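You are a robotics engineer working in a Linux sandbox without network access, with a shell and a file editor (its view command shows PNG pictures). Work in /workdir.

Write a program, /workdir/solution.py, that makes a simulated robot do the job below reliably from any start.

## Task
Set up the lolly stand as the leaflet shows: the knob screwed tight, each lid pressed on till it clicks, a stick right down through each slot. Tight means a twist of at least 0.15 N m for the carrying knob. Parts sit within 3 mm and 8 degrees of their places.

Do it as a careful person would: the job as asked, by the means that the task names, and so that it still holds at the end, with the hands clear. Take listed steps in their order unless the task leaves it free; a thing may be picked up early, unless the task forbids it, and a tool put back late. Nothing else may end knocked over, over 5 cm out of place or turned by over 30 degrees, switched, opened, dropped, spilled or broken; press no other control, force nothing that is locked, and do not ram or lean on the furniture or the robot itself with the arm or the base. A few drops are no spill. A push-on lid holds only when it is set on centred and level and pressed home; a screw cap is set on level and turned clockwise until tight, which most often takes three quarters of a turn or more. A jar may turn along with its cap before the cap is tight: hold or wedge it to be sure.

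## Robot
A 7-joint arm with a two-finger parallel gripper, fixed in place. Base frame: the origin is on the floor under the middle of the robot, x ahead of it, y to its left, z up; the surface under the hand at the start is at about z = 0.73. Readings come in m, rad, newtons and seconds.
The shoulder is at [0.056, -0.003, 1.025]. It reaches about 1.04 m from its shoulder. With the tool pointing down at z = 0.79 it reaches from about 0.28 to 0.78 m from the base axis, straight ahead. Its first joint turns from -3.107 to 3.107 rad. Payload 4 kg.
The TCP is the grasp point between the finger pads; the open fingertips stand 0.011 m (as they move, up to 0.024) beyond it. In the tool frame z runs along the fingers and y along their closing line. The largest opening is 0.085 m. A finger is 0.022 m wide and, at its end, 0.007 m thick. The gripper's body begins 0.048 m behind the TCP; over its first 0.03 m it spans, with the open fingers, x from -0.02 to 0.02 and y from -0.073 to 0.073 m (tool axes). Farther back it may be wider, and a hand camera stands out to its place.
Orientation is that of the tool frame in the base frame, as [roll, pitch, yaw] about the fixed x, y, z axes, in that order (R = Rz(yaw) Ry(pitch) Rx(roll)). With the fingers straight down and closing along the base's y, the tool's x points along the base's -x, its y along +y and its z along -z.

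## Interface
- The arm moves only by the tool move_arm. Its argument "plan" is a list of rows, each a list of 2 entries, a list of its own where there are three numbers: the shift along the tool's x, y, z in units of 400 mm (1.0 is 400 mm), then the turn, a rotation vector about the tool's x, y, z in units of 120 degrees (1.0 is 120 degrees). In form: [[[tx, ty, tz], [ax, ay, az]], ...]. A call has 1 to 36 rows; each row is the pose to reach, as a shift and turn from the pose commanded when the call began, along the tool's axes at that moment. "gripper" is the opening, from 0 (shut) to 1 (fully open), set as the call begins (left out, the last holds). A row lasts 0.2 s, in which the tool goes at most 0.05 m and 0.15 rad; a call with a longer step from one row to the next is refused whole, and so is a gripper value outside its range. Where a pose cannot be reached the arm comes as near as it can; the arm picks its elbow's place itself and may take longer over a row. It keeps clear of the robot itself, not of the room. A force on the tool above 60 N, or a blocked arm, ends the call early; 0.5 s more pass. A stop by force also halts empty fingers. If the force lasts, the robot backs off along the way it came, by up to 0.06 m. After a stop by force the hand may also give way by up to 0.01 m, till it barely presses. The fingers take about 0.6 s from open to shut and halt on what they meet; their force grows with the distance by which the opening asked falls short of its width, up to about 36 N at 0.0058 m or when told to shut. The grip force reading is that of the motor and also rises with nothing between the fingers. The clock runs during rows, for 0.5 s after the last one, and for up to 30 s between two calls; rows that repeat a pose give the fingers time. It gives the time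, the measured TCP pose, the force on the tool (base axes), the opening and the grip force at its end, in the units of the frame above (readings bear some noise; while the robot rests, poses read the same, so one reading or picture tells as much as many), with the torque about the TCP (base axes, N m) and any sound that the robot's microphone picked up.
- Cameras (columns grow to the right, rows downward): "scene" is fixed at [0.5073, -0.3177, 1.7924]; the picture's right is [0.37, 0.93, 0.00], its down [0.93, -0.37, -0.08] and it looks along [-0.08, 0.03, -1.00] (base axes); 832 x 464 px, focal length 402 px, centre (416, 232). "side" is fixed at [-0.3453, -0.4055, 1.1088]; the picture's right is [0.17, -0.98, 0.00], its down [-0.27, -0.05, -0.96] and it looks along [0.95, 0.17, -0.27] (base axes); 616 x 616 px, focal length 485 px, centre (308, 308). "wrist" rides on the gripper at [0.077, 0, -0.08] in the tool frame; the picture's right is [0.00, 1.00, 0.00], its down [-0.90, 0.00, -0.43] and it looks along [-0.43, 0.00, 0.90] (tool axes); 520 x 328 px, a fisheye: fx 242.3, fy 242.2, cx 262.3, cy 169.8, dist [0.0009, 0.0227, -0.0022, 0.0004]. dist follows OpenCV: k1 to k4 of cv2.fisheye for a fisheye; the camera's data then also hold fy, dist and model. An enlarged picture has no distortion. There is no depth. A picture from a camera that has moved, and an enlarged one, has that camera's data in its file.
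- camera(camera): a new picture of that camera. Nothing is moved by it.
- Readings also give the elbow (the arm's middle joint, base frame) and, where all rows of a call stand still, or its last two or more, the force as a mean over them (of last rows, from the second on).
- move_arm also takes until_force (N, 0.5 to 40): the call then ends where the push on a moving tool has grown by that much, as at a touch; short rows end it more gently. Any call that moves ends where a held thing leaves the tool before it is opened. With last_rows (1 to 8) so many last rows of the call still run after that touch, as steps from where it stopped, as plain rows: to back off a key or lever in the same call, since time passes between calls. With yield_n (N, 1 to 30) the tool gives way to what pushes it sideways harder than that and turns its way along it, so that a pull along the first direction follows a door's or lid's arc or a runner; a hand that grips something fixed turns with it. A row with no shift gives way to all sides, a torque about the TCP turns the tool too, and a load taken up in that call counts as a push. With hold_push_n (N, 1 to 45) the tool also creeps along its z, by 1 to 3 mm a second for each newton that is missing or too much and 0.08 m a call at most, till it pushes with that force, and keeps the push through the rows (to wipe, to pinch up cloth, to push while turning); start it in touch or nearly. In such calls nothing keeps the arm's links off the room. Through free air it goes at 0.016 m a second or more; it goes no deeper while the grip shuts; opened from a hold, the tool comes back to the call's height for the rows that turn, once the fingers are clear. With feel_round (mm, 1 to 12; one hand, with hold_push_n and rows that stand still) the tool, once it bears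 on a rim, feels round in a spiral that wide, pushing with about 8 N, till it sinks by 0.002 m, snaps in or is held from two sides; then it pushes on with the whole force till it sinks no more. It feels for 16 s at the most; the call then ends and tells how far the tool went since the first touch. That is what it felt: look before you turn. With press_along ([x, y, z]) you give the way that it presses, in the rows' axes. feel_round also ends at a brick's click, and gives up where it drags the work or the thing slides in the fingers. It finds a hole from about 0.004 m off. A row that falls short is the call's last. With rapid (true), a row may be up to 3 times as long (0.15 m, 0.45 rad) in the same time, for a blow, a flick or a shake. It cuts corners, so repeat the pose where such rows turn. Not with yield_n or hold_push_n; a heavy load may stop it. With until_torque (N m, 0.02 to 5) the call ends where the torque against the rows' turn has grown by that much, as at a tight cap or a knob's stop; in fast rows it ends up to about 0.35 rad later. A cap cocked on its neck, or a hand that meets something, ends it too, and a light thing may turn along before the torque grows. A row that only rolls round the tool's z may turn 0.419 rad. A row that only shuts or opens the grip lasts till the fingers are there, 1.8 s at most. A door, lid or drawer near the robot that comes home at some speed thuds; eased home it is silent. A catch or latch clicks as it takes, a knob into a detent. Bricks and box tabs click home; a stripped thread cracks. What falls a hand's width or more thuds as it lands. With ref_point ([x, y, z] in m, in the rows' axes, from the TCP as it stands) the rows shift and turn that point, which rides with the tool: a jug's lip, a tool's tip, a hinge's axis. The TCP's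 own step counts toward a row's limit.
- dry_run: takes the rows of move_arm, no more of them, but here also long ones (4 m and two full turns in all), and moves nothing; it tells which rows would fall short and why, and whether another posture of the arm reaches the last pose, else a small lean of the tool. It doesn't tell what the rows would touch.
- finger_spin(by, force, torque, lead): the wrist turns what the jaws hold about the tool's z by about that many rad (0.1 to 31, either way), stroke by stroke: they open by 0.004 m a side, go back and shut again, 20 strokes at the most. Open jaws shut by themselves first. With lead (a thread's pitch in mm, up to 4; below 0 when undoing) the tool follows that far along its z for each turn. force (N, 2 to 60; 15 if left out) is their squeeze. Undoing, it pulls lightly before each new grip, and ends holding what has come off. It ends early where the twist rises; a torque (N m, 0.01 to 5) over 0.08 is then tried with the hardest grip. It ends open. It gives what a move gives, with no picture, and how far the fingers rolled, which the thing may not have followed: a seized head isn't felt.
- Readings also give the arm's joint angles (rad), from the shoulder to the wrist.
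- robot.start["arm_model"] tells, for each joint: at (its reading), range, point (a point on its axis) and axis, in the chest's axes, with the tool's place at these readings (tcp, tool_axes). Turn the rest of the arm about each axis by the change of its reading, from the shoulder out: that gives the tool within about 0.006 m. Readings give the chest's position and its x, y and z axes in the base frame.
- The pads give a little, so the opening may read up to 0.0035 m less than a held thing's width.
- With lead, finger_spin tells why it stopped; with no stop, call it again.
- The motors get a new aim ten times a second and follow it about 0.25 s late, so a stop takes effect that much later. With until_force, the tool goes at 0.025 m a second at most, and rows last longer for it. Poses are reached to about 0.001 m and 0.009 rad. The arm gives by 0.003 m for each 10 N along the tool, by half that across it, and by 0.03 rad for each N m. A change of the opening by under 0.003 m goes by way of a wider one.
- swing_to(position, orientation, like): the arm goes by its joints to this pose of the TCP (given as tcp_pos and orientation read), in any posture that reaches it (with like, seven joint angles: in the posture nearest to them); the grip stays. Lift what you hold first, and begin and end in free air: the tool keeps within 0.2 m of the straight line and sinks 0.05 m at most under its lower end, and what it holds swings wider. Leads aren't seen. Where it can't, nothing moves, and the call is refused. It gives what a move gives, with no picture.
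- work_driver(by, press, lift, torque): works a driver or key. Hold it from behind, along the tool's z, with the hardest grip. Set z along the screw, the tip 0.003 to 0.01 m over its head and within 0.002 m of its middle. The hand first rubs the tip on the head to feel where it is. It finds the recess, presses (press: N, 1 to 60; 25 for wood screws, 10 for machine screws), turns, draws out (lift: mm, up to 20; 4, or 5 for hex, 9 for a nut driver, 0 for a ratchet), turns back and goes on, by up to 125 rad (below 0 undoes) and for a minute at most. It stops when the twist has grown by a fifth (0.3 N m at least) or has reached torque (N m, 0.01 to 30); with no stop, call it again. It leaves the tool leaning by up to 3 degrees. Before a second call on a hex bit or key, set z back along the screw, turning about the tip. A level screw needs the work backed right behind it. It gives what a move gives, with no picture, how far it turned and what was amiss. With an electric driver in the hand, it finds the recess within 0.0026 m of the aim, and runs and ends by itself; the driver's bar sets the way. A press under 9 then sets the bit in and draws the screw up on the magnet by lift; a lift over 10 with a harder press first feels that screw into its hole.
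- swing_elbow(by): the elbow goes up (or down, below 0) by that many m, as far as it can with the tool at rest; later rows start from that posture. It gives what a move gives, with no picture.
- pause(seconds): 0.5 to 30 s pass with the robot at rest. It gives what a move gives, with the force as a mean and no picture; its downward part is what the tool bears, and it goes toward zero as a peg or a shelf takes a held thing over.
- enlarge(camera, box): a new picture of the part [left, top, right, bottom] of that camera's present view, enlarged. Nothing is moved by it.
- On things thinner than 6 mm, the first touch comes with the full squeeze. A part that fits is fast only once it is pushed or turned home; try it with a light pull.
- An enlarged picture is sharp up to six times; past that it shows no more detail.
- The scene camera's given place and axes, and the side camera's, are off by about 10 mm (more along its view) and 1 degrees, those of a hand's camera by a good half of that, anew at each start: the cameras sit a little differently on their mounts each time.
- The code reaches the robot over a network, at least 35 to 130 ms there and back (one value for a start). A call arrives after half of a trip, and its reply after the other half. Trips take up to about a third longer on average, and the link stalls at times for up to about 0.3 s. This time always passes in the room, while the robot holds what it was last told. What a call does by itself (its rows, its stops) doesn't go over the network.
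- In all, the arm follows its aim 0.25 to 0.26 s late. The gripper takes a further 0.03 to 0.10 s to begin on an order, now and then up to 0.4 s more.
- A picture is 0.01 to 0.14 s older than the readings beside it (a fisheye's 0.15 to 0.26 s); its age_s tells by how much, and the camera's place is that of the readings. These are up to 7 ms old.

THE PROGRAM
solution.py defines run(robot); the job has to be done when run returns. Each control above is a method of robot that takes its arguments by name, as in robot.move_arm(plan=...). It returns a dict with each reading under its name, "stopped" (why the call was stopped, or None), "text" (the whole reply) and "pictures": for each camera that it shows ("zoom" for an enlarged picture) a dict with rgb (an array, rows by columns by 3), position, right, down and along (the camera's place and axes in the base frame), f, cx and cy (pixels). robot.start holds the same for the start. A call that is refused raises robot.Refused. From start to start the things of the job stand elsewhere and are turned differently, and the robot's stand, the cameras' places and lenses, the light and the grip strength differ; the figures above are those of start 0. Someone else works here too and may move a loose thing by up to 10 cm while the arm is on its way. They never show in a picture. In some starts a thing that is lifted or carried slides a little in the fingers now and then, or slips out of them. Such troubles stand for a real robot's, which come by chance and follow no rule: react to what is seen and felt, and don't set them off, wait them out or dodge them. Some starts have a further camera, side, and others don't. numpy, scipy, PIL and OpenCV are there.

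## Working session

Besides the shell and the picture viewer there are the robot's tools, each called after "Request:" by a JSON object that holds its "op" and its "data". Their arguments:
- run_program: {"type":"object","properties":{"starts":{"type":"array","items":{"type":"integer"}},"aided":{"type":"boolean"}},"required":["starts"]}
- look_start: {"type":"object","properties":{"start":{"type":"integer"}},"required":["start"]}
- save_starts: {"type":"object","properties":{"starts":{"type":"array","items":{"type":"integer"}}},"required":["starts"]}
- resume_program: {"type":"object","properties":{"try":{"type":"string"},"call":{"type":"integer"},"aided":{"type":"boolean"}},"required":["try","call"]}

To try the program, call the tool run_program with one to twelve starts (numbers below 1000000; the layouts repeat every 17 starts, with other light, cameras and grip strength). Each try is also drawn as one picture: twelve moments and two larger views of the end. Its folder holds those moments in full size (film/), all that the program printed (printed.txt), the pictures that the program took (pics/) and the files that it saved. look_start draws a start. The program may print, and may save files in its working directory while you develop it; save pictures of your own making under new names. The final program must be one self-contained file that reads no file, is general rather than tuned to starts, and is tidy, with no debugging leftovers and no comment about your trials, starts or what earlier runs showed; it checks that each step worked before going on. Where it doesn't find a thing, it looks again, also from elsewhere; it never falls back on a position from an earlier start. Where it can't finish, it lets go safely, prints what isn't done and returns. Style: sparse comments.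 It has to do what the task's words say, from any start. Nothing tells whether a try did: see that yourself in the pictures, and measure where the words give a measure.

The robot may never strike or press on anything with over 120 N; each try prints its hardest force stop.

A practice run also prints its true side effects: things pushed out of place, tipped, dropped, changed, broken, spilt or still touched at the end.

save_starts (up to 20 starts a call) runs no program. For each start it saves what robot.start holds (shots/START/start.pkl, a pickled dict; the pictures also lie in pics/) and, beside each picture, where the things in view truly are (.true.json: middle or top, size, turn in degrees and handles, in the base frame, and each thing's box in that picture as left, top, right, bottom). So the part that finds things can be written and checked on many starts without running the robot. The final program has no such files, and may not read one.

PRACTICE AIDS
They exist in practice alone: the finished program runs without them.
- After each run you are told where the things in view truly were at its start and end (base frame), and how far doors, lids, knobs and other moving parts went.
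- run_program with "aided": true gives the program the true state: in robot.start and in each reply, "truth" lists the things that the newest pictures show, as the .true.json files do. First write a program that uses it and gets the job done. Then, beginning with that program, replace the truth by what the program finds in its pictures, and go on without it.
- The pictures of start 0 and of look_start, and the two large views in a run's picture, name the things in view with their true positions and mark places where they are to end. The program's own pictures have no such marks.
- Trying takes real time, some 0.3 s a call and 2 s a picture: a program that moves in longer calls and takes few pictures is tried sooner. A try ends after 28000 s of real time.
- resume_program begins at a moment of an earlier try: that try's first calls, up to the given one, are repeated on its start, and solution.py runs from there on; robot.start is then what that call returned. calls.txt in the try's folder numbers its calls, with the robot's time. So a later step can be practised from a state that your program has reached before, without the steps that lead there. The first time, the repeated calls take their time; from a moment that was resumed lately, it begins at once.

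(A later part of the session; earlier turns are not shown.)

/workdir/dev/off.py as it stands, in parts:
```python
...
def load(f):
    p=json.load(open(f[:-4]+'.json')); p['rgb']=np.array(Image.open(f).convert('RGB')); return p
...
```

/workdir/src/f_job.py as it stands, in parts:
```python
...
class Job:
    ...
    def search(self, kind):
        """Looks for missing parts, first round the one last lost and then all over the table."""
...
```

```bash
cd /workdir && sed -n 1,420p src/f_job.py
```

```text
# ---------------------------------------------------------------- the job

STEPS = {'holder': 1, 'knob': 1, 'mould': 6, 'lid': 6, 'stick': 6}
# Heights of seated parts over the table, and of the knob where it first meets its thread.
SEATED = {'holder': .0565, 'knob': .0785, 'mould': .0085, 'lid': .073, 'stick': .012}
THREAD_START = .0868
# How far over its seat a part may seem to stop and still be in it.
LEEWAY = {'holder': .01, 'knob': .0035, 'mould': .025, 'lid': .0115, 'stick': .015}
# The span within which a lid may roll between the fingers.
LID_PLAY = 1.2
IN_FINGERS = np.array([.004, .002, .004, .003, .03, .003])
NEARLY_SEATED = np.array([.01, .01, .003, 1e-5, 1e-5, .1])


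def vacant(seats, parts):
    return [seat for seat in seats if all(norm(seat.pose[:2, 3] - part.origin[:2]) > .015 for part in parts)]


class Job:
    def __init__(self, robot):
        self.robot, self.arm, self.scene = robot, Arm(robot), Scene()
        self.planner = Planner(self.arm, self.scene)
        self.stand, self.places = [], []
        self.hold = self.lost = self.rack = self.centre = None

    def loose(self, kind):
        return [thing for thing in self.scene.things if thing.kind == kind and thing not in self.stand]

    def fitted(self, kind):
        return [thing for thing in self.stand if thing.kind == kind]

    def to_do(self, kind):
        return STEPS[kind] - len(self.fitted(kind))

    def racked(self):
        return [self.rack, *(stick for stick in self.loose('stick') if not stick.fallen)]

    def slots(self):
        return [Thing('stick', self.rack.pose @ upright(slot + .008 * UP)) for slot in SLOTS]

    def outward(self, place):
        return bearing(place - self.arm.shoulder)

    # ------------------------------------------------------------ moving and looking

    def carry_along(self):
        """Keeps a held part's pose up to date, and notices if it has slipped out."""
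        if hold := self.hold:
            hold.part.pose = self.arm.pose @ hold.in_hand
            if self.arm.width < max(hold.handling.width - .008, .001):
                self.hold, hold.part.pose = None, hold.rest
                log('DROPPED', hold.part.origin, [(t['centre'], t['tilt']) for t in self.robot.camera(camera='scene').get('truth', []) if hold.part.kind in t['name'] and (t['tilt'] > 5 or norm(t['centre'][:2] - hold.part.origin[:2]) < .025)])  #D
                # A stick may have dropped back into its slot, so it is tried for there first.
                if hold.part.kind != 'stick':
                    self.lose(hold.part)
                raise Setback('the stick has slipped out')

    def rise(self, height):
        self.arm.move(raised(self.arm.pose, max(self.scene.table + height - self.arm.pose[2, 3], 0)))

    def regain_posture(self):
        with suppress(Setback):
            self.rise(.3)
        if self.arm.pose[2, 3] > self.scene.table + .22:
            self.arm.swing(self.planner.inland(frame(attitude(self.outward(self.centre), 0), self.centre + .31 * UP)))

    def travel(self, goal, opening=None):
        arm = self.arm
        if arm.astray() and apart(arm.pose, goal, .04, .5):
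            self.regain_posture()
        self.carry_along()
        way = self.planner.way(goal, max(arm.width, opening or 0), self.hold and self.hold.part)
        if self.hold and apart(arm.pose, way[0], .01, 1):
            test_drop(self, way)  #D
            arm.move(way[0])
            self.carry_along()
        arm.move(*way, **({} if opening is None else {'gripper': opening / .085}))
        arm.raise_elbow()
        self.carry_along()

    def look(self, *balls):
        view = self.arm.look(self.scene.error, *balls)
        self.carry_along()
        snap(self, view)  #D
        return view

    def stand_off(self, place, height, heading=None, tilt=None):
        """Brings the camera to a height over a place."""
        reach = norm((place - self.arm.shoulder)[:2])
        place = place + level(self.outward(place)) * max(.34 - reach, 0)
        axes = attitude(self.outward(place) if heading is None else heading,
                        np.clip(reach - .05, .25, .7) if tilt is None else tilt)
        with suppress(Setback):
            self.travel(self.planner.inland(frame(axes, [*place[:2], self.scene.table + height] - axes @ MOUNT[:3, 3])))

    def views_round(self, centre, spread, height, side=1):
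        """One view after another, from places round a centre."""
        facing = upright(centre, self.outward(centre))
        for ahead, aside in ((-1, 1), (-1, -1), (.7, 1), (0, -1), (-1.3, 0), (0, 1.6), (1, 0), (0, 0)):
            self.stand_off(apply(facing, spread * np.array([ahead, aside * side, 0])), height)
            if self.arm.width < .08 and self.arm.pose[2, 3] > self.scene.table + .16:
                self.arm.grip(.085)
            yield self.look()

    # ------------------------------------------------------------ finding things

    def rough_middles(self):
        picture = self.robot.start['pictures']['scene']
        for swing in (.5, -1., 0.):
            middles = self.scene.rough_middles(picture)
            if all(middle is not None for middle in middles):
                return middles
            self.arm.move(spun(-swing * np.sign(self.arm.pose[1, 3]) / 2) @ self.arm.pose)
            picture = self.robot.camera(camera='scene')['pictures']['scene']
        raise Unfinished('the parts are nowhere to be seen')

    def calibrate(self, first):
        """Views the holder from all sides to learn how the camera sits and how high the table is."""
        scene, outward = self.scene, self.outward(self.centre)
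        holder, views = scene.sight_holder(first, self.centre), self.views_round(self.centre, .1, .4)
        while not holder and (view := next(views, None)):
            holder = scene.sight_holder(view, self.centre)
        if not holder:
            raise Unfinished('the ring holder is nowhere to be seen')
        wide, close = [first], []
        for share in (.3, .4):
            place = self.centre + share * (holder.origin - self.centre) - .03 * level(outward)
            toward = wrap(bearing(holder.origin - place) - outward)
            for height, back, tilt in ((.35, 0, .7), (.33, 1.57, .3), (.31, min(3.1, abs(toward) + 2.4), -.1)):
                self.stand_off(place, height, outward + toward - back * np.sign(toward), tilt)
                wide.append(self.look())
                close.append(self.look(holder.ball()))
            if found := scene.calibrate_roughly(wide, self.centre):
                scene.things.append(found)
                scene.calibrate(wide + close, [found])
                return wide
        raise Unfinished('the ring holder cannot be made out')

    def survey(self):
        arm, scene = self.arm, self.scene
        green, pink = self.rough_middles()
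        self.centre = centre = (green + pink) / 2
        outward = self.outward(centre)
        if arm.astray():
            arm.swing(arm.pose)
        with suppress(Setback):
            arm.move(frame(arm.pose[:3, :3], centre - .1 * level(outward) + .31 * UP))
        self.stand_off(centre, .42, outward, .5)
        views = self.calibrate(self.look())
        scene.find_bounds(views, centre, outward)
        for count, view in enumerate(self.views_round(centre, .16, .36, np.sign(wrap(self.outward(green) - outward)))):
            views.append(view)
            if count < 2:
                continue
            for kind in CUTS:
                if missing := STEPS[kind] - len(self.loose(kind)):
                    scene.things += scene.find_standing(kind, views, centre)[:missing]
            for kind in ('base', 'rack'):
                if not self.loose(kind):
                    scene.things += scene.find_fixture(kind, views, centre)
            missing = [kind for kind in ('base', 'rack', *CUTS) if len(self.loose(kind)) < STEPS.get(kind, 1)]
            log('missing', missing)  #D
            if not missing:
                break
        if not self.loose('base') or not self.loose('rack'):
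            raise Unfinished(f'not found: {", ".join(missing)}')
        self.stand, (self.rack,) = self.loose('base'), self.loose('rack')
        self.places = np.array([thing.origin for thing in scene.things])
        scene.find_clutter(views, centre, self.rack)
        scene.things += self.slots()
        compare(self, *scene.things)  #D

    def lose(self, part):
        self.scene.things.remove(part)
        self.lost = part
        raise Setback(f'the {part.kind} is not where it was')

    def find(self, kind, views, centre, half):
        """Parts of that kind that the views show, other than the known ones."""
        scene = self.scene
        if kind == 'holder':
            holder = scene.find_holder(views[-1], centre)
            return [holder] if holder and fit(views, [holder], scene.things) > .4 else []
        if kind == 'stick':
            return scene.find_stick(views, centre, half)
        return scene.find_standing(kind, views, centre, half) or scene.find_fallen(kind, views, centre, half)

    def search(self, kind):
        """Looks for missing parts, first round the one last lost and then all over the table."""
        scene, views = self.scene, []
        areas = [(self.lost.origin, .06, .28, .3, 5)] if self.lost else []
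        self.lost = None
        for centre, spread, height, half, count in [*areas, (self.centre, .16, .36, .6, 8)]:
            for view in islice(self.views_round(centre, spread, height), count):
                views = views[-3:] + [view]
                if len(views) < 3:
                    continue
                scene.things += self.find(kind, views, centre, half)[:self.to_do(kind) - len(self.loose(kind))]
                if len(self.loose(kind)) == self.to_do(kind):
                    return
        if not self.loose(kind):
            raise Unfinished(f'a {kind} is nowhere to be seen')

    def follow(self, group, side=1):
        """Finds the stand or the rack again, with all that is on it, when it is not where it was."""
        lead = group[0]
        views = list(islice(self.views_round(lead.origin, .08, .34, side), 4))
        score, pose = self.scene.sight(lead.kind, views, lead.origin, .25)
        log('followed', lead.kind, score, change(lead.pose, pose))  #D
        if score > .2:
            by = wrap(bearing(pose[:3, 0]) - lead.yaw, np.pi) if lead is self.rack else 0.
            move = upright(pose[:3, 3], by) @ inv(upright(lead.origin))
            for thing in group:
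                thing.pose = move @ thing.pose

    def locate(self, part, span=np.pi):
        """Looks closely at a loose part, and gives it up if it is no longer about where it was."""
        group = self.racked() if part in self.racked() else [part]
        view = self.look(group[0].ball())
        before = part.pose  #D
        share = fit([view], group, self.scene.things, .008)
        if part.kind == 'lid' and not part.fallen:
            fit_yaw(view, part, slot_edges, span)
        log('located', part.kind, 'share %.2f' % share, change(before, part.pose))  #D
        compare(self, part)  #D
        if self.rack not in group and share < (.3 if part.fallen else .45):
            self.lose(part)
        if share < .14:
            self.follow(group)
            raise Setback('the rack is not where it was')

    def view_stand(self):
        """Measures the stand from straight above, with the turn of the post or of the holder on it."""
        base, scene = self.stand[0], self.scene
        for side in (1, -1, 1, -1):
            self.stand_off(base.origin, .27, tilt=.5)
            if fit_turned(self.look((base.origin + .04 * UP, .1)), self.stand, scene.things):
                break
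            self.follow(self.stand, side)
        else:
            raise Unfinished('the stand cannot be made out')
        if not self.fitted('holder'):
            view = self.look((base.origin + .075 * UP, .015))
            fit([view], [base], [], .003)
            fit_yaw(view, base, post_edges, np.pi / 3)
        compare(self, *self.stand[:2])  #D

    # ------------------------------------------------------------ handling a part

    def pick(self, part, grip, places):
        arm, handling = self.arm, handling_of(part)
        for _ in range(4):
            planned = part.pose @ grip
            self.travel(raised(planned, .03), handling.opening)
            self.locate(part)
            if not apart(planned, part.pose @ grip, .006, .1):
                break
            if (grip := self.planner.grip(part, places)) is None:
                raise Setback(f'the {part.kind} cannot be taken as it lies')
        else:
            raise Setback(f'the {part.kind} does not keep still')
        goal = part.pose @ grip
        if apart(planned, goal, .003, .05):
            arm.move(raised(goal, .03))
        if arm.feel(goal, 5, .008) and arm.pose[2, 3] - goal[2, 3] > .004:
            arm.failed.append(goal)
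            raise Setback(f'the fingers met something on their way to the {part.kind}')
        arm.run([arm.pose])
        self.locate(part, LID_PLAY)
        if apart(arm.pose, part.pose @ grip, .005, .15):
            raise Setback(f'the {part.kind} is not between the fingers')
        arm.grip(0)
        log('gripped', arm.width)  #D
        if not max(handling.width - .0045, .001) < arm.width < handling.width + .003:
            empty, lying_stick = arm.width < .001, handling is RIGHTING['stick']
            if lying_stick and not empty:
                self.tip_over(part)
            arm.grip(handling.opening)
            if empty or lying_stick:
                self.lose(part)
            raise Setback(f'the fingers have not closed well on the {part.kind}')
        self.hold = Hold(part, arm.pose)
        if part.fallen:
            self.draw_out()

    def tip_over(self, stick):
        """Tilts a pinched stick that rests on its narrow edge, so that it falls flat when it is let go."""
        tilted = [raised(stick.pose @ spun(roll) @ inv(stick.pose) @ self.arm.pose, .005) for roll in (.3, -.3)]
        log('tip over', self.arm.width)  #D
        self.arm.feel(tilted[self.planner.costs(tilted, RIGHTING['stick'].opening, 0, stick).argmin()], 5)

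    def draw_out(self):
        """Draws the held part along the table till none of it lies under the stand's rings."""
        arm, hold, axis = self.arm, self.hold, self.stand[0].origin
        if (under := .09 - norm((hold.part.outline() - axis)[:, :2]).min()) > 0:
            log('under', under)  #D
            arm.feel(frame(origin=under * level(bearing(arm.pose[:3, 3] - axis)) + .002 * UP) @ arm.pose, 5, .008)
            hold.rest = raised(arm.pose @ hold.in_hand, -.002)

    def check_grip(self, view):
        """Measures how far the held part has slid or turned in the fingers."""
        hold, kind = self.hold, self.hold.part.kind
        gripped = part = Thing(kind, view.tool @ hold.gripped)
        if kind != 'stick':
            spins = (0, .07, -.07, .14, -.14, .21, -.21) if kind == 'holder' else (0,)
            slack = IN_FINGERS + [0, 0, 0, 0, 0, max(spins) / 4]
            trials = [Thing(kind, raised(gripped.pose, -slide) @ spun(spin))
                      for spin, slide in product(spins, (0, .004, .008, .012))]
            shares = [fit([view], [trial], [], .003, slack, view.tool) for trial in trials]
            best = trials[np.argmax(shares)]
            log('in hand', kind, np.round(shares, 2), change(gripped.pose, best.pose))  #D
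            if max(shares) > .6 and apart(gripped.pose, best.pose, .0025, .03):
                part = best
                log('SLID')  #D
        if hold.handling is HANDLING['lid']:
            fit_yaw(view, part, slot_edges, LID_PLAY)
        hold.in_hand = inv(view.tool) @ part.pose
        self.carry_along()
        compare(self, part)  #D

    def check_stand(self, view, host):
        before = host.pose  #D
        share = fit([view], self.stand, self.scene.things)
        log('stand', 'share %.2f' % share, change(before, host.pose))  #D
        if share < .25:
            self.put_down()
            self.view_stand()
            raise Setback('the stand is not where it was')
        if host.kind in ('mould', 'lid'):
            before = host.pose
            share = fit([view], [host], self.scene.things, .002, STANDING / 10)
            log('host', host.kind, 'share %.2f' % share, change(before, host.pose))  #D
            if share < .5:
                host.pose = before
        compare(self, host)  #D

    def place(self, seats):
        """Sets the held part into one of the seats and lets go."""
        arm, hold, part = self.arm, self.hold, self.hold.part
        entry = hold.handling.entry
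        for _ in range(3):
            seat, by = self.planner.seat(hold, seats)
            if seat is None:
                self.put_down()
                raise Setback(f'the {part.kind} cannot be set in as it is held')
            planned = hold.tool(seat.pose @ by)
            self.travel(raised(planned, entry + .033))
            view = self.look(part.ball(), (seat.pose[:3, 3] + entry * UP, .06 if part.kind == 'knob' else .035))
            self.check_grip(view)
            if hold.handling is RIGHTING['stick'] and not shows_wood(view, part, .006, .018):
                self.put_down()
                raise Setback('the stick has swung in the fingers')
            self.check_stand(view, seat.host)
            goal = hold.tool(seat.pose @ by)
            if not apart(planned, goal, .005, .08):
                break
        else:
            raise Setback(f'the {part.kind} does not keep still in the fingers')
        arm.clicked = False
        if not arm.feel(raised(goal, entry + .006), 4):
            arm.settle(raised(goal, entry + .006))
        if part.kind == 'lid':
            self.press_home(goal)
        else:
            self.lower(goal)
        self.hold, part.pose = None, seat.pose @ by
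        self.stand.append(part)
        if part.kind == 'knob':
            self.screw_tight()
            part.pose = raised(part.pose, SEATED['knob'] - THREAD_START)
        else:
            arm.grip(hold.handling.opening)

    def lower(self, goal):
        """Lowers the held part till it bears on its seat, stirring it if it is held up on the way."""
        arm, hold = self.arm, self.hold
        for attempt in range(3):
            if attempt:
                self.stir(raised(goal, arm.pose[2, 3] - goal[2, 3] - .002) @ hold.in_hand, .001 * (attempt + .5))
            touched = arm.feel(raised(goal, -.008), 4)
            log('touch', touched, (arm.pose[:3, 3] - goal[:3, 3]) * 1e3)  #D
            if not touched:
                raise Setback(f'the {hold.part.kind} has met no seat')
            if arm.pose[2, 3] - goal[2, 3] < LEEWAY[hold.part.kind] or arm.clicked:
                return
        raise Setback(f'the {hold.part.kind} has not gone down into its seat')

    def stir(self, middle, radius):
        """Moves the held part in a small spiral and turns it to and fro, so that it finds its way in."""
        spiral = [upright(radius * np.sin(phase / 4) * level(phase), .07 * np.sin(phase / 2))
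                  for phase in np.linspace(0, 4 * np.pi, 17)]
        self.arm.run([self.hold.tool(middle @ offset) for offset in spiral])

    def press_home(self, goal):
        """Lowers a lid and presses it ever harder. Once it has clicked it is on, whatever else has happened."""
        arm = self.arm
        with suppress(Setback):
            self.lower(goal)
            for force in (8, 16, 28):
                if not arm.clicked:
                    arm.press(raised(arm.pose, -max(arm.pose[2, 3] - goal[2, 3], 0) - .001 * force - .003), force)
                    log('press', force, (arm.pose[:3, 3] - goal[:3, 3]) * 1e3)  #D
        if not arm.clicked:
            raise Setback('the lid has not clicked')

    def screw_tight(self):
        arm = self.arm
        for _ in range(12):
            arm.reply = self.robot.finger_spin(by=20, force=15, torque=.06, lead=1.25)
            arm.pose = arm.measured()
            trace(arm, 'spin', {})  #D
            with suppress(Setback):
                if arm.reply['stopped'] and abs(arm.reply['fingers rolled']) < 3 and self.tighten():
                    return
        raise Unfinished('the knob does not get tight')

    def tighten(self):
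        """Twists the knob while pressing on it, so that the stand cannot turn. Returns whether it is tight."""
```

```bash
cd /workdir && sed -n 420,600p src/f_job.py; cat src/c_scene.py
```

```text
        """Twists the knob while pressing on it, so that the stand cannot turn. Returns whether it is tight."""
        arm, place = self.arm, self.arm.pose[:3, 3]
        arm.move(frame(attitude(self.outward(place) + .5, 0), place), gripper=HANDLING['knob'].opening / .085)
        arm.grip(0)
        borne = 0
        for torque in (.15, .2, .24, .24, .28, .28):
            arm.run([arm.pose] * 3, np.inf, hold_push_n=8)
            twisted = arm.reply['moment'][2]
            if arm.run([arm.pose @ spun(.015 * k) for k in range(1, 13)], np.inf, hold_push_n=8, until_torque=torque):
                borne = max(borne, torque + min(twisted, 0))
            elif torque > .24:
                break
        log('borne', borne)  #D
        arm.grip(HANDLING['knob'].opening)
        arm.pose = arm.measured()
        return borne > .19

    def confirm(self, part):
        """Backs off a part that has been let go and looks at how it sits."""
        arm, expected = self.arm, part.pose
        arm.move(raised(arm.pose, .035))
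        view = self.look(part.ball())
        if part.kind == 'stick':
            if not shows_wood(view, part, .088, .1):
                self.stand.remove(part)
                self.lose(part)
            return
        if part.kind == 'holder':
            fit_turned(view, [part], self.scene.things)
        share = fit([view], [part], self.scene.things, .003, NEARLY_SEATED)
        log('seated', part.kind, 'share %.2f' % share, change(expected, part.pose))  #D
        if part.kind in ('holder', 'mould') and (share < .4 or apart(expected, part.pose, .005, .2)):
            self.stand.remove(part)
            raise Setback(f'the {part.kind} does not sit right')
        part.pose = raised(part.pose, expected[2, 3] - part.origin[2]) if share > .4 else expected
        if part.kind == 'lid':
            self.straighten(view, part, bearing(expected[:3, 0]))
        compare(self, part)  #D

    def straighten(self, view, lid, yaw):
        """Turns a lid, and its mould with it, if its slot is askew."""
        arm = self.arm
        fit_yaw(view, lid, slot_edges, LID_PLAY)
        log('askew', np.degrees(wrap(yaw - lid.yaw, np.pi)))  #D
        if abs(askew := wrap(yaw - lid.yaw, np.pi)) > .085:
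            arm.feel(raised(arm.pose, -.033), 5, .008)
            arm.grip(0)
            arm.move(upright(lid.origin, askew) @ inv(upright(lid.origin)) @ arm.pose)
            arm.grip(HANDLING['lid'].opening)
            arm.move(raised(arm.pose, .035))
            fit_yaw(self.look(lid.ball()), lid, slot_edges, LID_PLAY)
            log('askew after', np.degrees(wrap(yaw - lid.yaw, np.pi)))  #D

    def put_down(self):
        """Stands the held part on its resting place."""
        arm, hold = self.arm, self.hold
        self.travel(raised(hold.tool(hold.rest), .05))
        self.check_grip(self.look(hold.part.ball()))
        arm.feel(raised(hold.tool(hold.rest), -.008), 3)
        arm.grip(hold.handling.opening)
        self.hold, hold.part.pose = None, hold.rest
        arm.move(raised(arm.pose, .04))

    def free_spots(self, part):
        """Clear places in easy reach, between those where the parts first stood."""
        places = ((self.places[:, None] + self.places) / 2)[np.triu_indices(len(self.places))]
        places = places[abs(norm((places - self.arm.shoulder)[:, :2]) - .47) < .15]
        columns, spots = self.scene.columns(part), []
        room = (cdist(places[:, :2], columns[:, :2]) - columns[:, 3]).min(1)
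        for place in places[np.argsort(-room)][:np.sum(room >= min(room.max(), .05))]:
            if all(norm(place - spot) > .05 for spot in spots):
                spots.append(place)
        return spots[:6]

    def destinations(self, part, seats):
        """Where a part may be taken, best first: to a seat, to stand on a free spot, or to lie there more handily."""
        if not part.fallen:
            yield seats
        spots = self.free_spots(part)
        yield (goals := [Thing(part.kind, upright(spot)) for spot in spots] if part.kind in CUTS else seats)
        if part.fallen:
            lying = [Thing(part.kind, upright(spot, self.outward(spot) + yaw) @ LYING[part.kind])
                     for spot in spots[:4] for yaw in (1.6, 2.4, np.pi, -2.4, -1.6)]
            onward = self.planner.setting(Thing(part.kind, LYING[part.kind]), goals)
            yield [thing for thing in lying if np.min(self.planner.taking(thing) + onward) < 15]

    def take(self, kind, seats):
        """Picks up the first loose part that can be brought nearer to a seat."""
        for part in self.planner.in_order(self.loose(kind)):
            for places in self.destinations(part, seats):
                if (grip := self.planner.grip(part, places)) is not None:
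                    self.pick(part, grip, places)
                    if places is not seats:
                        self.hold.park(*self.planner.seat(self.hold, places))
                    return
        raise Unfinished(f'there is no room to take a {kind} to its place')

    # ------------------------------------------------------------ the leaflet's steps

    def seats(self, kind):
        base = self.stand[0]
        if kind == 'holder':
            return [Seat(base, upright(SEATED[kind] * UP))]
        if kind == 'knob':
            return [Seat(base, upright(THREAD_START * UP))]
        holder = self.fitted('holder')[0]
        if kind == 'mould':
            return [Seat(holder, upright(ring + (SEATED[kind] - SEATED['holder']) * UP)) for ring in RINGS]
        # The leaflet shows all slots parallel, along a pair of spokes.
        outward = self.outward(base.origin)
        slots = outward + wrap(holder.yaw - outward, np.pi / 3)
        return [Seat(host, upright((SEATED[kind] - SEATED[host.kind]) * UP, (slots - host.yaw) * (kind == 'lid')))
                for host in self.fitted('mould' if kind == 'lid' else 'lid')]

    def advance(self, kind, seats):
        """Does the next thing toward filling the seats."""
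        if not self.hold:
            if self.lost or not self.loose(kind):
                self.search(kind)
            self.take(kind, seats)
        if self.hold.parking or self.hold.attempts == 3:
            self.put_down()
        else:
            self.hold.attempts += 1
            self.place(seats)
            self.confirm(self.stand[-1])

    def assemble(self, kind):
        if kind in ('holder', 'knob', 'mould'):
            self.view_stand()
        seats, trouble = self.seats(kind), f'the {kind} cannot be brought to its place'
        for _ in range(STEPS[kind] + 24):
            try:
                self.advance(kind, vacant(seats, self.fitted(kind)))
            except Setback as setback:
                log('SETBACK', setback)  #D
                trouble = str(setback)
                with suppress(Setback):
                    self.carry_along()
                with suppress(Setback):
                    self.arm.move(raised(self.arm.pose, .04 + (self.hold.handling.entry if self.hold else 0)))
            if not self.to_do(kind):
                return
        raise Unfinished(trouble)

    def withdraw(self):
        for _ in range(3):
            with suppress(Setback):
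                if self.hold:
                    self.put_down()
        self.rise(.25)


def run(robot):
    job = Job(robot)
    try:
        job.survey()
        for kind in STEPS:
            job.assemble(kind)
    except Exception as reason:
        log(traceback.format_exc())  #D
        print(f'Stopped: {reason}.')
    try:
        job.withdraw()
    except (Setback, robot.Refused) as reason:
        print(f'Could not clear the hand away: {reason}.')
    left = ', '.join(f'{job.to_do(kind)} x {kind}' for kind in STEPS if job.to_do(kind))
    print(f'Not fitted: {left}.' if left else 'The lolly stand is set up.')


# ---------------------------------------------------------------- the scene

COLOUR = {'lid': PINK, 'knob': PINK, 'mould': GREEN, 'stick': WOOD, 'rack': WOOD}
# Height and radius of level cuts that lie inside a standing part.
CUTS = {'lid': [(.007, .021)],
        'knob': [(.007, .01), (.025, .008), (.047, .015)],
        'mould': [(.005, .013), (.035, .016), (.07, .018)]}
# Points on the leaning leaflet, from the middle of its foot.
LEAFLET = np.array([(x, y, 1.1 * x) for x in np.arange(.01, .21, .02) for y in np.arange(-.22, .23, .02)])


class Scene:
    """What is known of the table: its height, the things on it and what the hand must keep off."""

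    def __init__(self):
        self.error = np.zeros(6)
        self.table = .73
        self.things = []
        self.clutter = np.zeros((0, 4))
        self.walls = []
        self.leaflets = []

    def columns(self, *without):
        leaflets = [np.c_[apply(pose, LEAFLET), np.full(len(LEAFLET), .014)] for pose in self.leaflets]
        return np.vstack([self.clutter, *leaflets, *(thing.columns() for thing in self.things if thing not in without)])

    def wall_gap(self, points):
        return min([.015 - apply(inv(wall), points)[..., 0].max() for wall in self.walls], default=1.)

    def rough_middles(self, picture):
        """Where the green and the pink parts gather, from the room's camera."""
        view = View(picture, np.zeros(6))
        ground = Ground(np.zeros(2), self.table, 1.1, .005)
        middles = []
        for channel in (GREEN, PINK):
            points = ground.points[ground.lay(view, view.colour(channel), .03) > .5]
            points = points[norm(points[:, :2]) < 1.]
            middles.append(np.median(points, 0) if len(points) > 20 else None)
        return middles

    def find_holder(self, view, centre, height=0.):
        ground = Ground(centre, self.table + height)
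        light = ground.lay(view, np.log(view.channels[LIGHT] + 8), .003)
        blurred, shown = (cv2.GaussianBlur(layer.astype(np.float32), (0, 0), 5)
                          for layer in (np.nan_to_num(light), np.isfinite(light)))
        relief = np.clip(light - blurred / (shown + 1e-6), -.15, .15)
        shape = Thing('holder', upright(-.002 * UP))
        score, pose = ground.match(relief, shape.contains, np.radians(np.arange(0, 60, 5)))
        log('holder score', score)  #D
        return Thing('holder', pose) if score > .3 else None

    def sight_holder(self, view, centre):
        """The holder as a view shows it before calibration, when it may seem too near or too far."""
        for height in (0, .015, -.015, .03, -.03):
            if holder := self.find_holder(view, centre, height):
                shares = [fit([view], [holder], [], .005, np.array([.02, .02, .02, .02, .02, .1])) for _ in range(2)]
                if shares[-1] > .75:
                    return holder
        return None

    def wood(self, views, centre, half=.6):
        ground = Ground(centre, self.table, half, .004)
        return ground, mean_of([ground.lay(view, view.colour(WOOD), RACK[2] - .005) for view in views], .3)

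    def sight(self, kind, views, centre, half):
        """How well the rack or the stand's base shows at its likeliest pose, and that pose."""
        if kind == 'rack':
            ground, wood = self.wood(views, centre, half)
            return ground.match(wood, lambda points: (abs(points) < RACK).all(-1), np.radians(np.arange(0, 180, 4)))
        ground = Ground(centre, self.table, half)
        rims = mean_of([norm(ground.slopes(view, .003)) for view in views], .5)
        return ground.match(rims, lambda points: abs(norm(points) - .078) < .002, [0.])

    def find_fixture(self, kind, views, centre):
        least_score, search, least_share = {'base': (.3, .004, .25), 'rack': (.5, .008, .2)}[kind]
        score, pose = self.sight(kind, views, centre, .6)
        thing = Thing(kind, pose)
        share = fit(views, [thing], self.things, search)
        log(kind, 'score', score, share)  #D
        return [thing] if score > least_score and share > least_share else []

    def find_clutter(self, views, centre, rack):
        """Other wooden things on the table, which may be tall."""
        ground, wood = self.wood(views, centre)
        solid = ground.points[::2, ::2][cv2.erode(wood, np.ones((3, 3)))[::2, ::2] > .7]
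        solid = solid[(abs(apply(inv(rack.pose), solid)) > RACK + .02).any(1)]
        self.clutter = np.c_[solid + .1 * UP, np.full(len(solid), .006)]

    def find_bounds(self, views, centre, outward):
        """The leaflet that leans behind the parts, and the table's sides, where walls may rise."""
        ground = Ground(centre, self.table)
        slopes = mean_of([ground.slopes(view) for view in views], .5)
        score, leaflet = ground.line(slopes, .41, outward + np.radians(np.arange(-65, 65, .5)))
        log('leaflet', score, leaflet[:3, 3], bearing(leaflet[:3, 0]))  #D
        if score > .3:
            self.leaflets, outward = [leaflet], bearing(leaflet[:3, 0])
        sides = [ground.line(-slopes, .5, outward + np.radians(side + np.arange(-25, 25, .5))) for side in (90, -90)]
        log('walls', [(round(s, 2), p[:2, 3], bearing(p[:3, 0])) for s, p in sides])  #D
        self.walls = [pose for score, pose in sides if score > .3]

    def unexplained(self, view, kind):
        """Where a view has the colour of that kind of part; NaN where a known thing accounts for it."""
        mask = view.colour(PALE_WOOD if kind == 'stick' else COLOUR[kind])
        for thing in self.things:
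            pixels = view.project(thing.outline())
            if COLOUR.get(thing.kind) == COLOUR[kind] and view.covers(pixels).any():
                cv2.fillConvexPoly(mask, cv2.convexHull(pixels.astype(np.int32)), np.nan)
        return mask

    def off_leaflet(self, ground, scores):
        """The scores without those that the leaflet's drawings cast on the ground behind it."""
        for pose in self.leaflets:
            x, y, _ = np.moveaxis(apply(inv(pose), ground.points), -1, 0)
            scores = np.where((x > 0) & (abs(y) < .21 + x / 3), 0, scores)
        return scores

    def best_fit(self, kind, poses, views, searches, slack=STANDING):
        """Of several guesses at a part's pose the one that fits best, with the share of its edges that agree."""
        parts = [Thing(kind, pose) for pose in poses]
        shares = [[fit(views, [part], self.things, search, slack) for search in searches][-1] for part in parts]
        log('  ', kind, parts[np.argmax(shares)].ball()[0], np.round(shares, 2))  #D
        return max(shares), parts[np.argmax(shares)]

    def find_standing(self, kind, views, centre, half=.55):
        """The parts of a kind that stand on end, best first, and are not among the known things."""
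        ground, layers = Ground(centre, self.table, half), []
        for view in views:
            mask, filled = self.unexplained(view, kind), []
            for z, radius in CUTS[kind]:
                flat, disc = ground.lay(view, mask, z), ground.disc(radius)
                share, shown = (cv2.filter2D(layer.astype(np.float32), -1, disc / disc.sum())
                                for layer in (np.nan_to_num(flat), np.isfinite(flat)))
                filled.append(np.where(shown > .9, share, np.nan))
            layers.append(np.mean(filled, 0))
        found, ends = [], [np.eye(4), UPTURNED[kind]] if kind in UPTURNED else [np.eye(4)]
        for place in ground.peaks(self.off_leaflet(ground, mean_of(layers, .1)), .65)[:25]:
            if all(norm(thing.origin[:2] - place[:2]) > .025 for thing in self.things + [part for _, part in found]):
                share, part = self.best_fit(kind, [upright(place) @ end for end in ends], views, [.006])
                if share > .45:
                    found.append((share, part))
        return [part for _, part in sorted(found, key=lambda pair: -pair[0])]

    def lying_shapes(self, kind, views, centre, half, rises):
        """The likeliest places of a part that lies level at one of the rises over the table."""
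        ground, middle = Ground(centre, self.table, half), Thing(kind, LYING[kind]).ball()[0][2]
        cut, masks = Thing(kind, raised(LYING[kind], -middle)), [self.unexplained(view, kind) for view in views]
        layers = [[ground.lay(view, mask, middle + rise) for view, mask in zip(views, masks)] for rise in rises]
        images = np.array([self.off_leaflet(ground, mean_of(layer, .3)) ** 2 for layer in layers])
        for _ in range(3):
            matches = [ground.match(image, cut.contains, np.radians(np.arange(0, 180, 6))) for image in images]
            (score, pose), rise = max(zip(matches, rises), key=lambda pair: pair[0][0])
            log('fallen', kind, score, rise)  #D
            if score < .45:
                return
            yield raised(pose, rise)
            images[:, norm(ground.points - pose[:3, 3]) < .04] = 0

    def find_fallen(self, kind, views, centre, half):
        """A round part of that kind that lies on its side, if there is one."""
        for place in self.lying_shapes(kind, views, centre, half, [0]):
            poses = [place @ spun(yaw) @ LYING[kind] for yaw in (0, np.pi)]
            share, part = self.best_fit(kind, poses, views, [.01, .005])
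            if share > .3:
                return [part]
        return []

    def find_stick(self, views, centre, half):
        """A stick that lies on the table or on other things, or leans on them. Its flat side is taken to be up."""
        for place in self.lying_shapes('stick', views, centre, half, np.arange(0, .1, .018)):
            poses = [place @ frame(turn([0, slope, 0])) @ LYING['stick'] for slope in np.linspace(-.75, .75, 13)]
            on_edge = place @ LYING['stick'] @ spun(np.pi / 2)
            share, stick = self.best_fit('stick', [*poses, on_edge], views, [.01, .005], ANY_WAY)
            if share > .55:
                ends = apply(stick.pose, np.outer([0, .114], UP))
                ends[:, 2] = np.where(ends[:, 2] < self.table + .0035, self.table + .001, ends[:, 2] - .001)
                along = unit(ends[1] - ends[0])
                across = unit(np.cross(UP, along))
                return [Thing('stick', frame(np.c_[across, np.cross(along, across), along], ends[0]))]
        return []

    def calibrate(self, views, things):
        """Fits the camera's mounting error, the table's height and the standing things together."""
        for span in (.003, .003, .002, .0015, .001, .001):
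            blocks, wanted = [], []
            for view, (k, thing) in product(views, enumerate(things)):
                edges = Edges(view, thing, self.things, span)
                if edges.agreeing().sum() < .3 * len(edges.points):
                    continue
                own, offsets = edges.equations(thing.pose)
                block = np.zeros((len(own), 7 + 3 * len(things)))
                block[:, :6], block[:, 6] = -edges.equations(view.pose)[0], own[:, 2]
                block[:, 7 + 3 * k:10 + 3 * k] = own[:, [0, 1, 5]]
                blocks.append(block)
                wanted.append(offsets)
            damping = np.diag(np.full(7 + 3 * len(things), 30.))
            change = solve([*blocks, damping], [*wanted, np.zeros(len(damping))])
            self.shift_calibration(change[:7])
            for thing, (x, y, yaw) in zip(things, change[7:].reshape(-1, 3)):
                thing.pose = thing.pose @ upright((x, y, 0), yaw)
        log('calibrated', self.error, self.table, np.median(abs(np.concatenate(wanted))))  #D

    def shift_calibration(self, change):
        error = twist(self.error) @ twist(change[:6])
        self.error[:] = *error[:3, 3], *rotvec(error[:3, :3])
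        self.table += change[6]
        for thing in self.things:
            thing.pose = raised(thing.pose, change[6])

    def calibrate_roughly(self, views, centre):
        """A first calibration, from where the holder seems to lie in each view. Returns the holder."""
        seen = []
        for view in views:
            if holder := self.sight_holder(view, centre):
                edges = Edges(view, holder, [], .002)
                offsets, good = edges.offsets()[0], edges.agreeing()
                seen.append((view, holder, edges.points[good], edges.across[good], offsets[good]))
        if len(seen) < 4:
            return None
        holder = Thing('holder', upright([*seen[0][1].origin[:2], self.table], seen[0][1].yaw))
        sights = []
        for view, own, points, across, offsets in seen:
            relabel = spun(own.yaw - holder.yaw - wrap(own.yaw - holder.yaw, np.pi / 3))
            sights.append((view, apply(relabel @ inv(own.pose), points), across @ view.pose[:3, :3],
                           apply(inv(view.pose), points + across * offsets[:, None])))
        for _ in range(5):
            rows, wanted = [np.diag(np.repeat([.03, 0], [7, 3]))], [np.zeros(10)]
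            for view, model, across, found in sights:
                points = apply(inv(view.pose) @ holder.pose, model)
                normal = across @ (inv(view.pose) @ holder.pose)[:3, :3]
                turning = np.cross(model, normal)[:, 2]
                rows.append(np.c_[-across, -np.cross(points, across), normal[:, [2, 0, 1]], turning])
                wanted.append(((found - points) * across).sum(1))
            change = solve(rows, wanted)
            self.shift_calibration(change[:7])
            holder.pose = holder.pose @ upright((*change[7:9], change[6]), change[9])
        log('rough', len(seen), self.error, self.table, np.median(abs(np.concatenate(wanted))))  #D
        return holder
```

```bash
cd /workdir && cat dev/ed.py dev/show.sh dev/ev.sh dev/st.sh dev/resume.py dev/b_pinch.py dev/build.py; ls; ls runs 2>/dev/null | tail -30
```

```text
A,B,C,D,P,J,Z=['/workdir/src/'+f for f in ('a_geometry.py','b_vision.py','c_scene.py','d_arm.py','e_plan.py','f_job.py','z_debug.py')]
def sub(f,a,b):
    s=open(f).read()
    if s.count(a)!=1: print('FAILED',s.count(a),a[:70]); return
    open(f,'w').write(s.replace(a,b))
#!/bin/bash
# show.sh run from to [t]  : debug lines between call numbers; t keeps traces
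awk -v a=$2 -v b=$3 '$1>=a && $1<=b' runs/$1/debug.txt | sed -E "s/\{'mean force[^]]*\](, )?\}?//; s/stopped in row ([0-9]+): (.{0,50}).*/STOP\1 \2/; s/ +/ /g" | ( [ "$4" = t ] && cat || grep -v ' \. ' ) | cut -c1-230
#!/bin/bash
for d in runs/$1*; do echo "${d#runs/}: $(grep -hE 'SETBACK|SLID|DROPPED|followed|borne|Traceback|askew after| press ' $d/debug.txt | sed -E 's/ +/ /g; s/^ //; s/stopped in row [0-9]+: the held thing left.*/slip/; s/ \[.*//' | cut -d' ' -f1,3- | cut -c1-60 | tr '\n' ';' | cut -c1-420)"; done
#!/bin/bash
# st.sh RUN : what happened to dropped sticks
for d in runs/$1*; do echo "== ${d#runs/} $(tail -1 $d/printed.txt)"; awk '/TEST DROP/{f=1} f' $d/debug.txt | grep -E 'DROPPED|^ *[0-9]+ +[0-9.]+ +stick \[|SETBACK|under|tip over|drag|Error|gripped 0.00[3-9]|gripped 0.01|wood 0.0[0-9]* 0\.' | grep -v 'slipped out' | python -c "
import sys,re
o=[]
for l in sys.stdin:
    l=re.sub(' +',' ',l.strip()); n,_,r=l.split(' ',2)
    if r.startswith('DROPPED'): r='DROP '+re.sub(r'^DROPPED \[[^]]*\] ','',r).replace(' ','')[:60]
    elif r.startswith('stick ['):
        v=[float(x) for x in re.findall(r'-?\d+\.\d*',r)]; r='cand z%.3f %.2f'%(v[2],max(v[3:]))
    r=r.replace('SETBACK ','!').replace('the stick is not where it was','lost')
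    o.append(n+' '+r[:70])
print('; '.join(o)[:${2:-700}])"; done
# resume.py RUN CALL body.py : solution.py that rebuilds the job as it was at that call and runs body(job)
import sys,glob,subprocess
run,call,body=sys.argv[1],int(sys.argv[2]),open(sys.argv[3]).read()
subprocess.run(['python','/workdir/dev/build.py'])
import pickle
snaps=pickle.load(open(f'/workdir/runs/{run}/snaps.pkl','rb'))
x=[s for s in snaps if s['n']<=call][-1]; first=[s for s in snaps if any(k=='stick' for k,_ in s['things'])][0]
st=pickle.load(open(f'/workdir/shots/{int(run[9:])%17}/start.pkl','rb'))
import json,numpy as np
lens=json.load(open(f'/workdir/runs/{run}/pics/000_wrist.json'))
L=lambda a:np.asarray(a).tolist()
state=dict(error=L(x['error']),table=float(x['table']),things=[(k,L(p)) for k,p in x['things']],stand=x['stand'],walls=L(x['walls']),clutter=L(x['clutter']),leaflets=L(x['leaflets']),places=[L(p[:3,3]) for k,p in first['things'] if k!='stick'],point=L(st['arm_model']['point']),lens={k:lens[k] for k in ('f','cx','cy')})
open('/workdir/solution.py','a').write(f'''
DROPS = {{}}
S = {state!r}
{body}
def _run(robot):
    robot.start = dict(robot.start, arm_model=dict(point=S['point']), pictures=dict(wrist=dict(S['lens'], rgb=np.zeros((328, 520, 3)))))
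    job = Job(robot); sc = job.scene
    sc.error[:], sc.table, sc.things = S['error'], S['table'], [Thing(k, np.array(p)) for k, p in S['things']]
    sc.walls, sc.clutter, sc.leaflets = list(np.array(S['walls'])), np.array(S['clutter']).reshape(-1, 4), list(np.array(S['leaflets']))
    job.stand, job.places = [sc.things[i] for i in S['stand']], np.array(S['places'])
    job.rack, job.centre = job.loose('rack')[0], np.median(job.places, 0)
    body(job)
''')
def body(job):
    arm = job.arm; start = arm.pose
    def truth():
        return [(t['centre'], t['tilt']) for t in job.robot.camera(camera='scene')['truth'] if t['name'] == 'lolly stick' and 8 < t['tilt'] < 172]
    print(truth())
    arm.grip(0); print('w', arm.width, arm.reply['ft_force'])
    try:
        arm.move(raised(arm.pose, .02))
        for k in range(4):
            job.robot.pause(seconds=2); print(truth())
    except Setback as s: print(s)
import glob,sys
final=len(sys.argv)>1
s=''.join(open(f).read() for f in sorted(glob.glob('/workdir/src/[a-y]_*.py')))
if final: s=''.join(l for l in s.splitlines(True) if not l.rstrip().endswith('#D'))
else: s+=open('/workdir/src/z_debug.py').read()
open('/workdir/solution.py','w').write(s); compile(s,'s','exec'); print(len(s.splitlines()),'lines')
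dev
dump.py
dump2.py
mont.py
pics
runs
shots
solution.py
src
start0
024_start45
025_start73
025_start74
025_start75
025_start76
025_start77
025_start78
025_start79
025_start80
025_start81
025_start82
025_start83
025_start85
026_start34
026_start36
026_start37
026_start38
026_start40
026_start41
026_start43
026_start45
027_start34
027_start36
027_start37
027_start38
027_start40
027_start41
027_start43
027_start45
028_start41
```

```bash
cd /workdir && grep -nE 'SETBACK|swing|elbow' runs/027_start38/debug.txt | cut -c1-200 | tail -30; cat runs/027_start38/printed.txt | tail -5
```

```text
6:  8   18.4     . elbow [-0.0309  0.1282 -0.0309] [0.5321 0.097  0.9605] d [-0.   1.1  0.1] F [0.3, 0.5, 0.3] M 0.0 w 0.0854 j [ 0.7  0.4  0.5  1.7  0.   0.9 -0.9]  {'out of reach, approached as far 
67: 31   67.7     . elbow [ 0.0056  0.1135 -0.0283] [0.6373 0.0041 0.8738] d [-0.6 -1.4  1.1] F [-0.1, -0.7, -0.7] M -0.05 w 0.0336 j [ 0.2  0.7  0.4  1.4 -0.3  0.9 -0.1]  {'out of reach, approached a
440:271  681.7     . elbow [ 0.0342 -0.1232 -0.0345] [0.4745 0.1711 0.7863] d [-0.3  1.7 -0.4] F [0.6, -0.8, 0.3] M 0.03 w 0.0541 j [-0.   0.7 -0.4  1.9 -0.   0.5  1.5]  {'out of reach, approached as 
480:297  718.5 SETBACK the stick has slipped out
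491:305  729.0 SETBACK the stick is not where it was
501:315  750.8     . elbow [ 0.0218  0.1814 -0.0881] [ 0.6513 -0.1776  0.7891] d [ 0.8 -0.6  2.8] F [-0.2, 0.2, 0.2] M 0.0 w 0.0198 j [ 0.1  0.9  0.3  1.4  0.3  0.7 -1.5]  {'out of reach, approached a
647:411  910.7 SETBACK the stick has slipped out
658:419  920.9 SETBACK the stick is not where it was
682:437  957.2     . elbow [ 0.0509 -0.0893 -0.0207] [0.4397 0.2215 0.8021] d [ 3.2  2.2 -3.4] F [0.6, -0.3, -0.3] M 0.0 w 0.01 j [ 0.3  0.6 -0.2  2.  -0.   0.5  0.9]  {'out of reach, approached as fa
689:443  971.9     . elbow [-0.014  -0.2162 -0.0885] [0.4285 0.188  0.7858] d [1.  0.9 0.8] F [0.8, -0.2, 0.2] M -0.03 w 0.0205 j [-0.2  0.8 -0.3  2.3  1.4 -0.6 -0. ]  {'out of reach, approached as fa
702:452  984.8     . elbow [-0.0693  0.1631 -0.0879] [0.5922 0.0741 0.9706] d [-0.1  0.6 -0.6] F [-0.9, -0.4, 0.5] M 0.01 w 0.0101 j [ 1.1  1.   1.2  1.3  3.1 -1.2 -1.5]  {'out of reach, approached as
710:456  991.7 SETBACK stopped in row 2: the arm was blocked (forearm on something outside); the commanded pose is now the measured one
714:458  994.5     . swing [-0.04078536855357632, 0.3, 0, 1.5, 0, 1.3, 0.0] [0.5916 0.0746 1.0692] d [-2.  -0.3 -1.3] F [0.7, 0.4, 0.5] M -0.02 w 0.0101 j [ 1.1  1.1  1.6  1.2  2.8 -1.5 -1.2]  {'mean 
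716:459  997.3 SETBACK stopped in row 6: the arm was blocked (forearm on something outside); the commanded pose is now the measured one
720:461 1000.1     . swing [-0.04078536855357632, 0.3, 0, 1.5, 0, 1.3, 0.0] [0.5916 0.0717 1.1671] d [-0.1 -4.  -1. ] F [0.5, -0.4, 0.4] M -0.01 w 0.0101 j [ 1.   1.   1.7  0.9  2.8 -1.7 -1.1]  {'mean
722:462 1004.9 SETBACK stopped in row 8: the arm was blocked (forearm on something outside); the commanded pose is now the measured one
725:464 1007.6     . swing [-0.04078536855357632, 0.3, 0, 1.5, 0, 1.3, 0.0] [0.5964 0.0789 1.157 ] d [ 0.6 -1.6 -0.3] F [-0.2, -0.5, 0.2] M -0.02 w 0.0101 j [ 1.   1.   1.7  0.9  2.7 -1.7 -1.1]  {'mea
727:466 1015.4     . elbow [ 0.0168  0.2018 -0.0748] [0.4208 0.1841 0.805 ] d [-2.6 -0.8 -0.4] F [0.7, 0.5, 0.7] M -0.02 w 0.0101 j [ 0.2  0.7  0.3  2.3  1.5 -0.9 -0.2]  {'out of reach, approached as 
734:472 1032.5     . swing [-0.04078536855357632, 0.3, 0, 1.5, 0, 1.3, 0.0] [ 0.5496 -0.0204  1.0397] d [0. 0. 0.] F [0.2, -0.1, 0.2] M -0.01 w 0.0205 j [ 0.   0.4  0.1  1.3 -0.   1.4  0. ]  {'hardest
746:480 1048.0     . swing [-0.04078536855357632, 0.3, 0, 1.5, 0, 1.3, 0.0] [0.4583 0.1481 1.0259] d [0. 0. 0.] F [-1.1, -0.6, 0.3] M -0.03 w 0.0 j [ 0.3  0.3  0.4  1.6 -0.6  1.4 -1.1] the held thing 
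748:481 1048.0 SETBACK the stick has slipped out
753:484 1053.3 SETBACK the stick is not where it was
756:487 1062.1     . swing [-0.04078536855357632, 0.3, 0, 1.5, 0, 1.3, 0.0] [ 0.5506 -0.0202  1.0401] d [0. 0. 0.] F [0.1, 0.0, 0.8] M -0.02 w 0.0197 j [ 0.   0.4  0.1  1.3 -0.   1.4  0. ]  {'hardest 
774:501 1086.0 SETBACK the stick is not where it was
795:518 1118.0     . elbow [-0.0548  0.0942 -0.0289] [0.5923 0.0756 0.9662] d [ 0.8  0.2 -1.3] F [0.0, -0.1, -0.4] M 0.0 w 0.0095 j [ 0.7  0.8  0.3  1.3  0.7  1.4 -2.1]  {'out of reach, approached as 
The lolly stand is set up.
```

```bash
cd /workdir && python - <<'E'
import pickle,numpy as np
s=pickle.load(open('shots/0/start.pkl','rb'))
for k,v in s['arm_model'].items(): print(k,np.round(v,3).tolist())
E
# how often did joint 5 go negative in real-job runs
for d in runs/023* runs/025* runs/027*; do python - $d <<'E'
import sys,re,numpy as np
J=[]
for l in open(sys.argv[1]+'/debug.txt'):
    m=re.search(r' j \[([^\]]*)\]',l)
    if m: J.append([float(x) for x in m.group(1).split()])
J=np.array(J); print(sys.argv[1][5:], 'min j5',J[:,5].min(),'n(j5<.25)',(J[:,5]<.25).sum(),'max|j4|',abs(J[:,4]).max(),'max|j2|',abs(J[:,2]).max())
E
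done
```

```text
at [-0.955, 0.163, -0.004, 1.5, 0.001, 1.478, -2.19]
range [[-3.054, 3.054], [-2.199, 2.199], [-3.054, 3.054], [0.035, 2.531], [-3.054, 3.054], [-2.042, 2.042], [-3.054, 3.054]]
point [[0.06, 0.0, -0.128], [0.056, -0.003, 0.0], [0.07, -0.035, 0.208], [0.095, -0.059, 0.415], [0.221, -0.224, 0.396], [0.282, -0.31, 0.386], [0.282, -0.31, 0.219]]
axis [[0.0, 0.0, 1.0], [0.817, 0.577, 0.0], [-0.094, 0.133, -0.987], [0.814, 0.58, 0.001], [-0.578, 0.811, 0.092], [0.814, 0.58, 0.0], [0.0, 0.0, 1.0]]
023_start61 min j5 0.1 n(j5<.25) 5 max|j4| 1.1 max|j2| 1.4
023_start62 min j5 0.2 n(j5<.25) 3 max|j4| 0.8 max|j2| 1.2
023_start63 min j5 0.1 n(j5<.25) 4 max|j4| 0.7 max|j2| 1.0
023_start64 min j5 0.1 n(j5<.25) 8 max|j4| 0.9 max|j2| 1.2
023_start65 min j5 0.2 n(j5<.25) 1 max|j4| 0.9 max|j2| 1.1
023_start66 min j5 -1.0 n(j5<.25) 17 max|j4| 2.5 max|j2| 1.0
023_start67 min j5 0.2 n(j5<.25) 1 max|j4| 0.8 max|j2| 1.2
023_start68 min j5 -0.5 n(j5<.25) 6 max|j4| 0.7 max|j2| 1.1
023_start69 min j5 0.1 n(j5<.25) 10 max|j4| 0.6 max|j2| 0.8
023_start70 min j5 0.3 n(j5<.25) 0 max|j4| 0.9 max|j2| 1.1
023_start71 min j5 0.0 n(j5<.25) 1 max|j4| 0.6 max|j2| 1.1
023_start72 min j5 -0.2 n(j5<.25) 10 max|j4| 0.8 max|j2| 1.0
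025_start73 min j5 0.1 n(j5<.25) 14 max|j4| 0.9 max|j2| 1.2
025_start74 min j5 0.3 n(j5<.25) 0 max|j4| 1.0 max|j2| 1.3
025_start75 min j5 0.2 n(j5<.25) 1 max|j4| 0.6 max|j2| 1.1
025_start76 min j5 0.1 n(j5<.25) 6 max|j4| 0.9 max|j2| 1.6
025_start77 min j5 0.0 n(j5<.25) 4 max|j4| 1.1 max|j2| 1.2
025_start78 min j5 0.1 n(j5<.25) 4 max|j4| 1.2 max|j2| 1.1
025_start79 min j5 0.2 n(j5<.25) 6 max|j4| 1.0 max|j2| 1.3
025_start80 min j5 0.1 n(j5<.25) 3 max|j4| 0.6 max|j2| 1.0
025_start81 min j5 0.2 n(j5<.25) 5 max|j4| 0.8 max|j2| 1.1
025_start82 min j5 0.1 n(j5<.25) 6 max|j4| 1.0 max|j2| 1.3
025_start83 min j5 0.2 n(j5<.25) 6 max|j4| 1.0 max|j2| 1.3
025_start85 min j5 0.2 n(j5<.25) 8 max|j4| 0.7 max|j2| 1.1
027_start34 min j5 -0.7 n(j5<.25) 228 max|j4| 1.2 max|j2| 1.2
027_start36 min j5 0.2 n(j5<.25) 12 max|j4| 0.9 max|j2| 1.1
027_start37 min j5 0.1 n(j5<.25) 25 max|j4| 0.8 max|j2| 1.1
027_start38 min j5 -1.7 n(j5<.25) 45 max|j4| 3.1 max|j2| 1.7
027_start40 min j5 0.2 n(j5<.25) 4 max|j4| 0.6 max|j2| 0.9
027_start41 min j5 0.2 n(j5<.25) 65 max|j4| 1.2 max|j2| 0.9
027_start43 min j5 -1.7 n(j5<.25) 46 max|j4| 3.1 max|j2| 1.4
027_start45 min j5 0.2 n(j5<.25) 24 max|j4| 0.6 max|j2| 2.0Traceback (most recent call last):
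  File "<stdin>", line 3, in <module>
    return _wrapfunc(a, 'round', decimals=decimals, out=out)
    return _wrapit(obj, method, *args, **kwds)
    result = getattr(arr, method)(*args, **kwds)
numpy._core._exceptions._UFuncOutputCastingError: Cannot cast ufunc 'multiply' output from dtype('float64') to dtype('bool') with casting rule 'same_kind'
```

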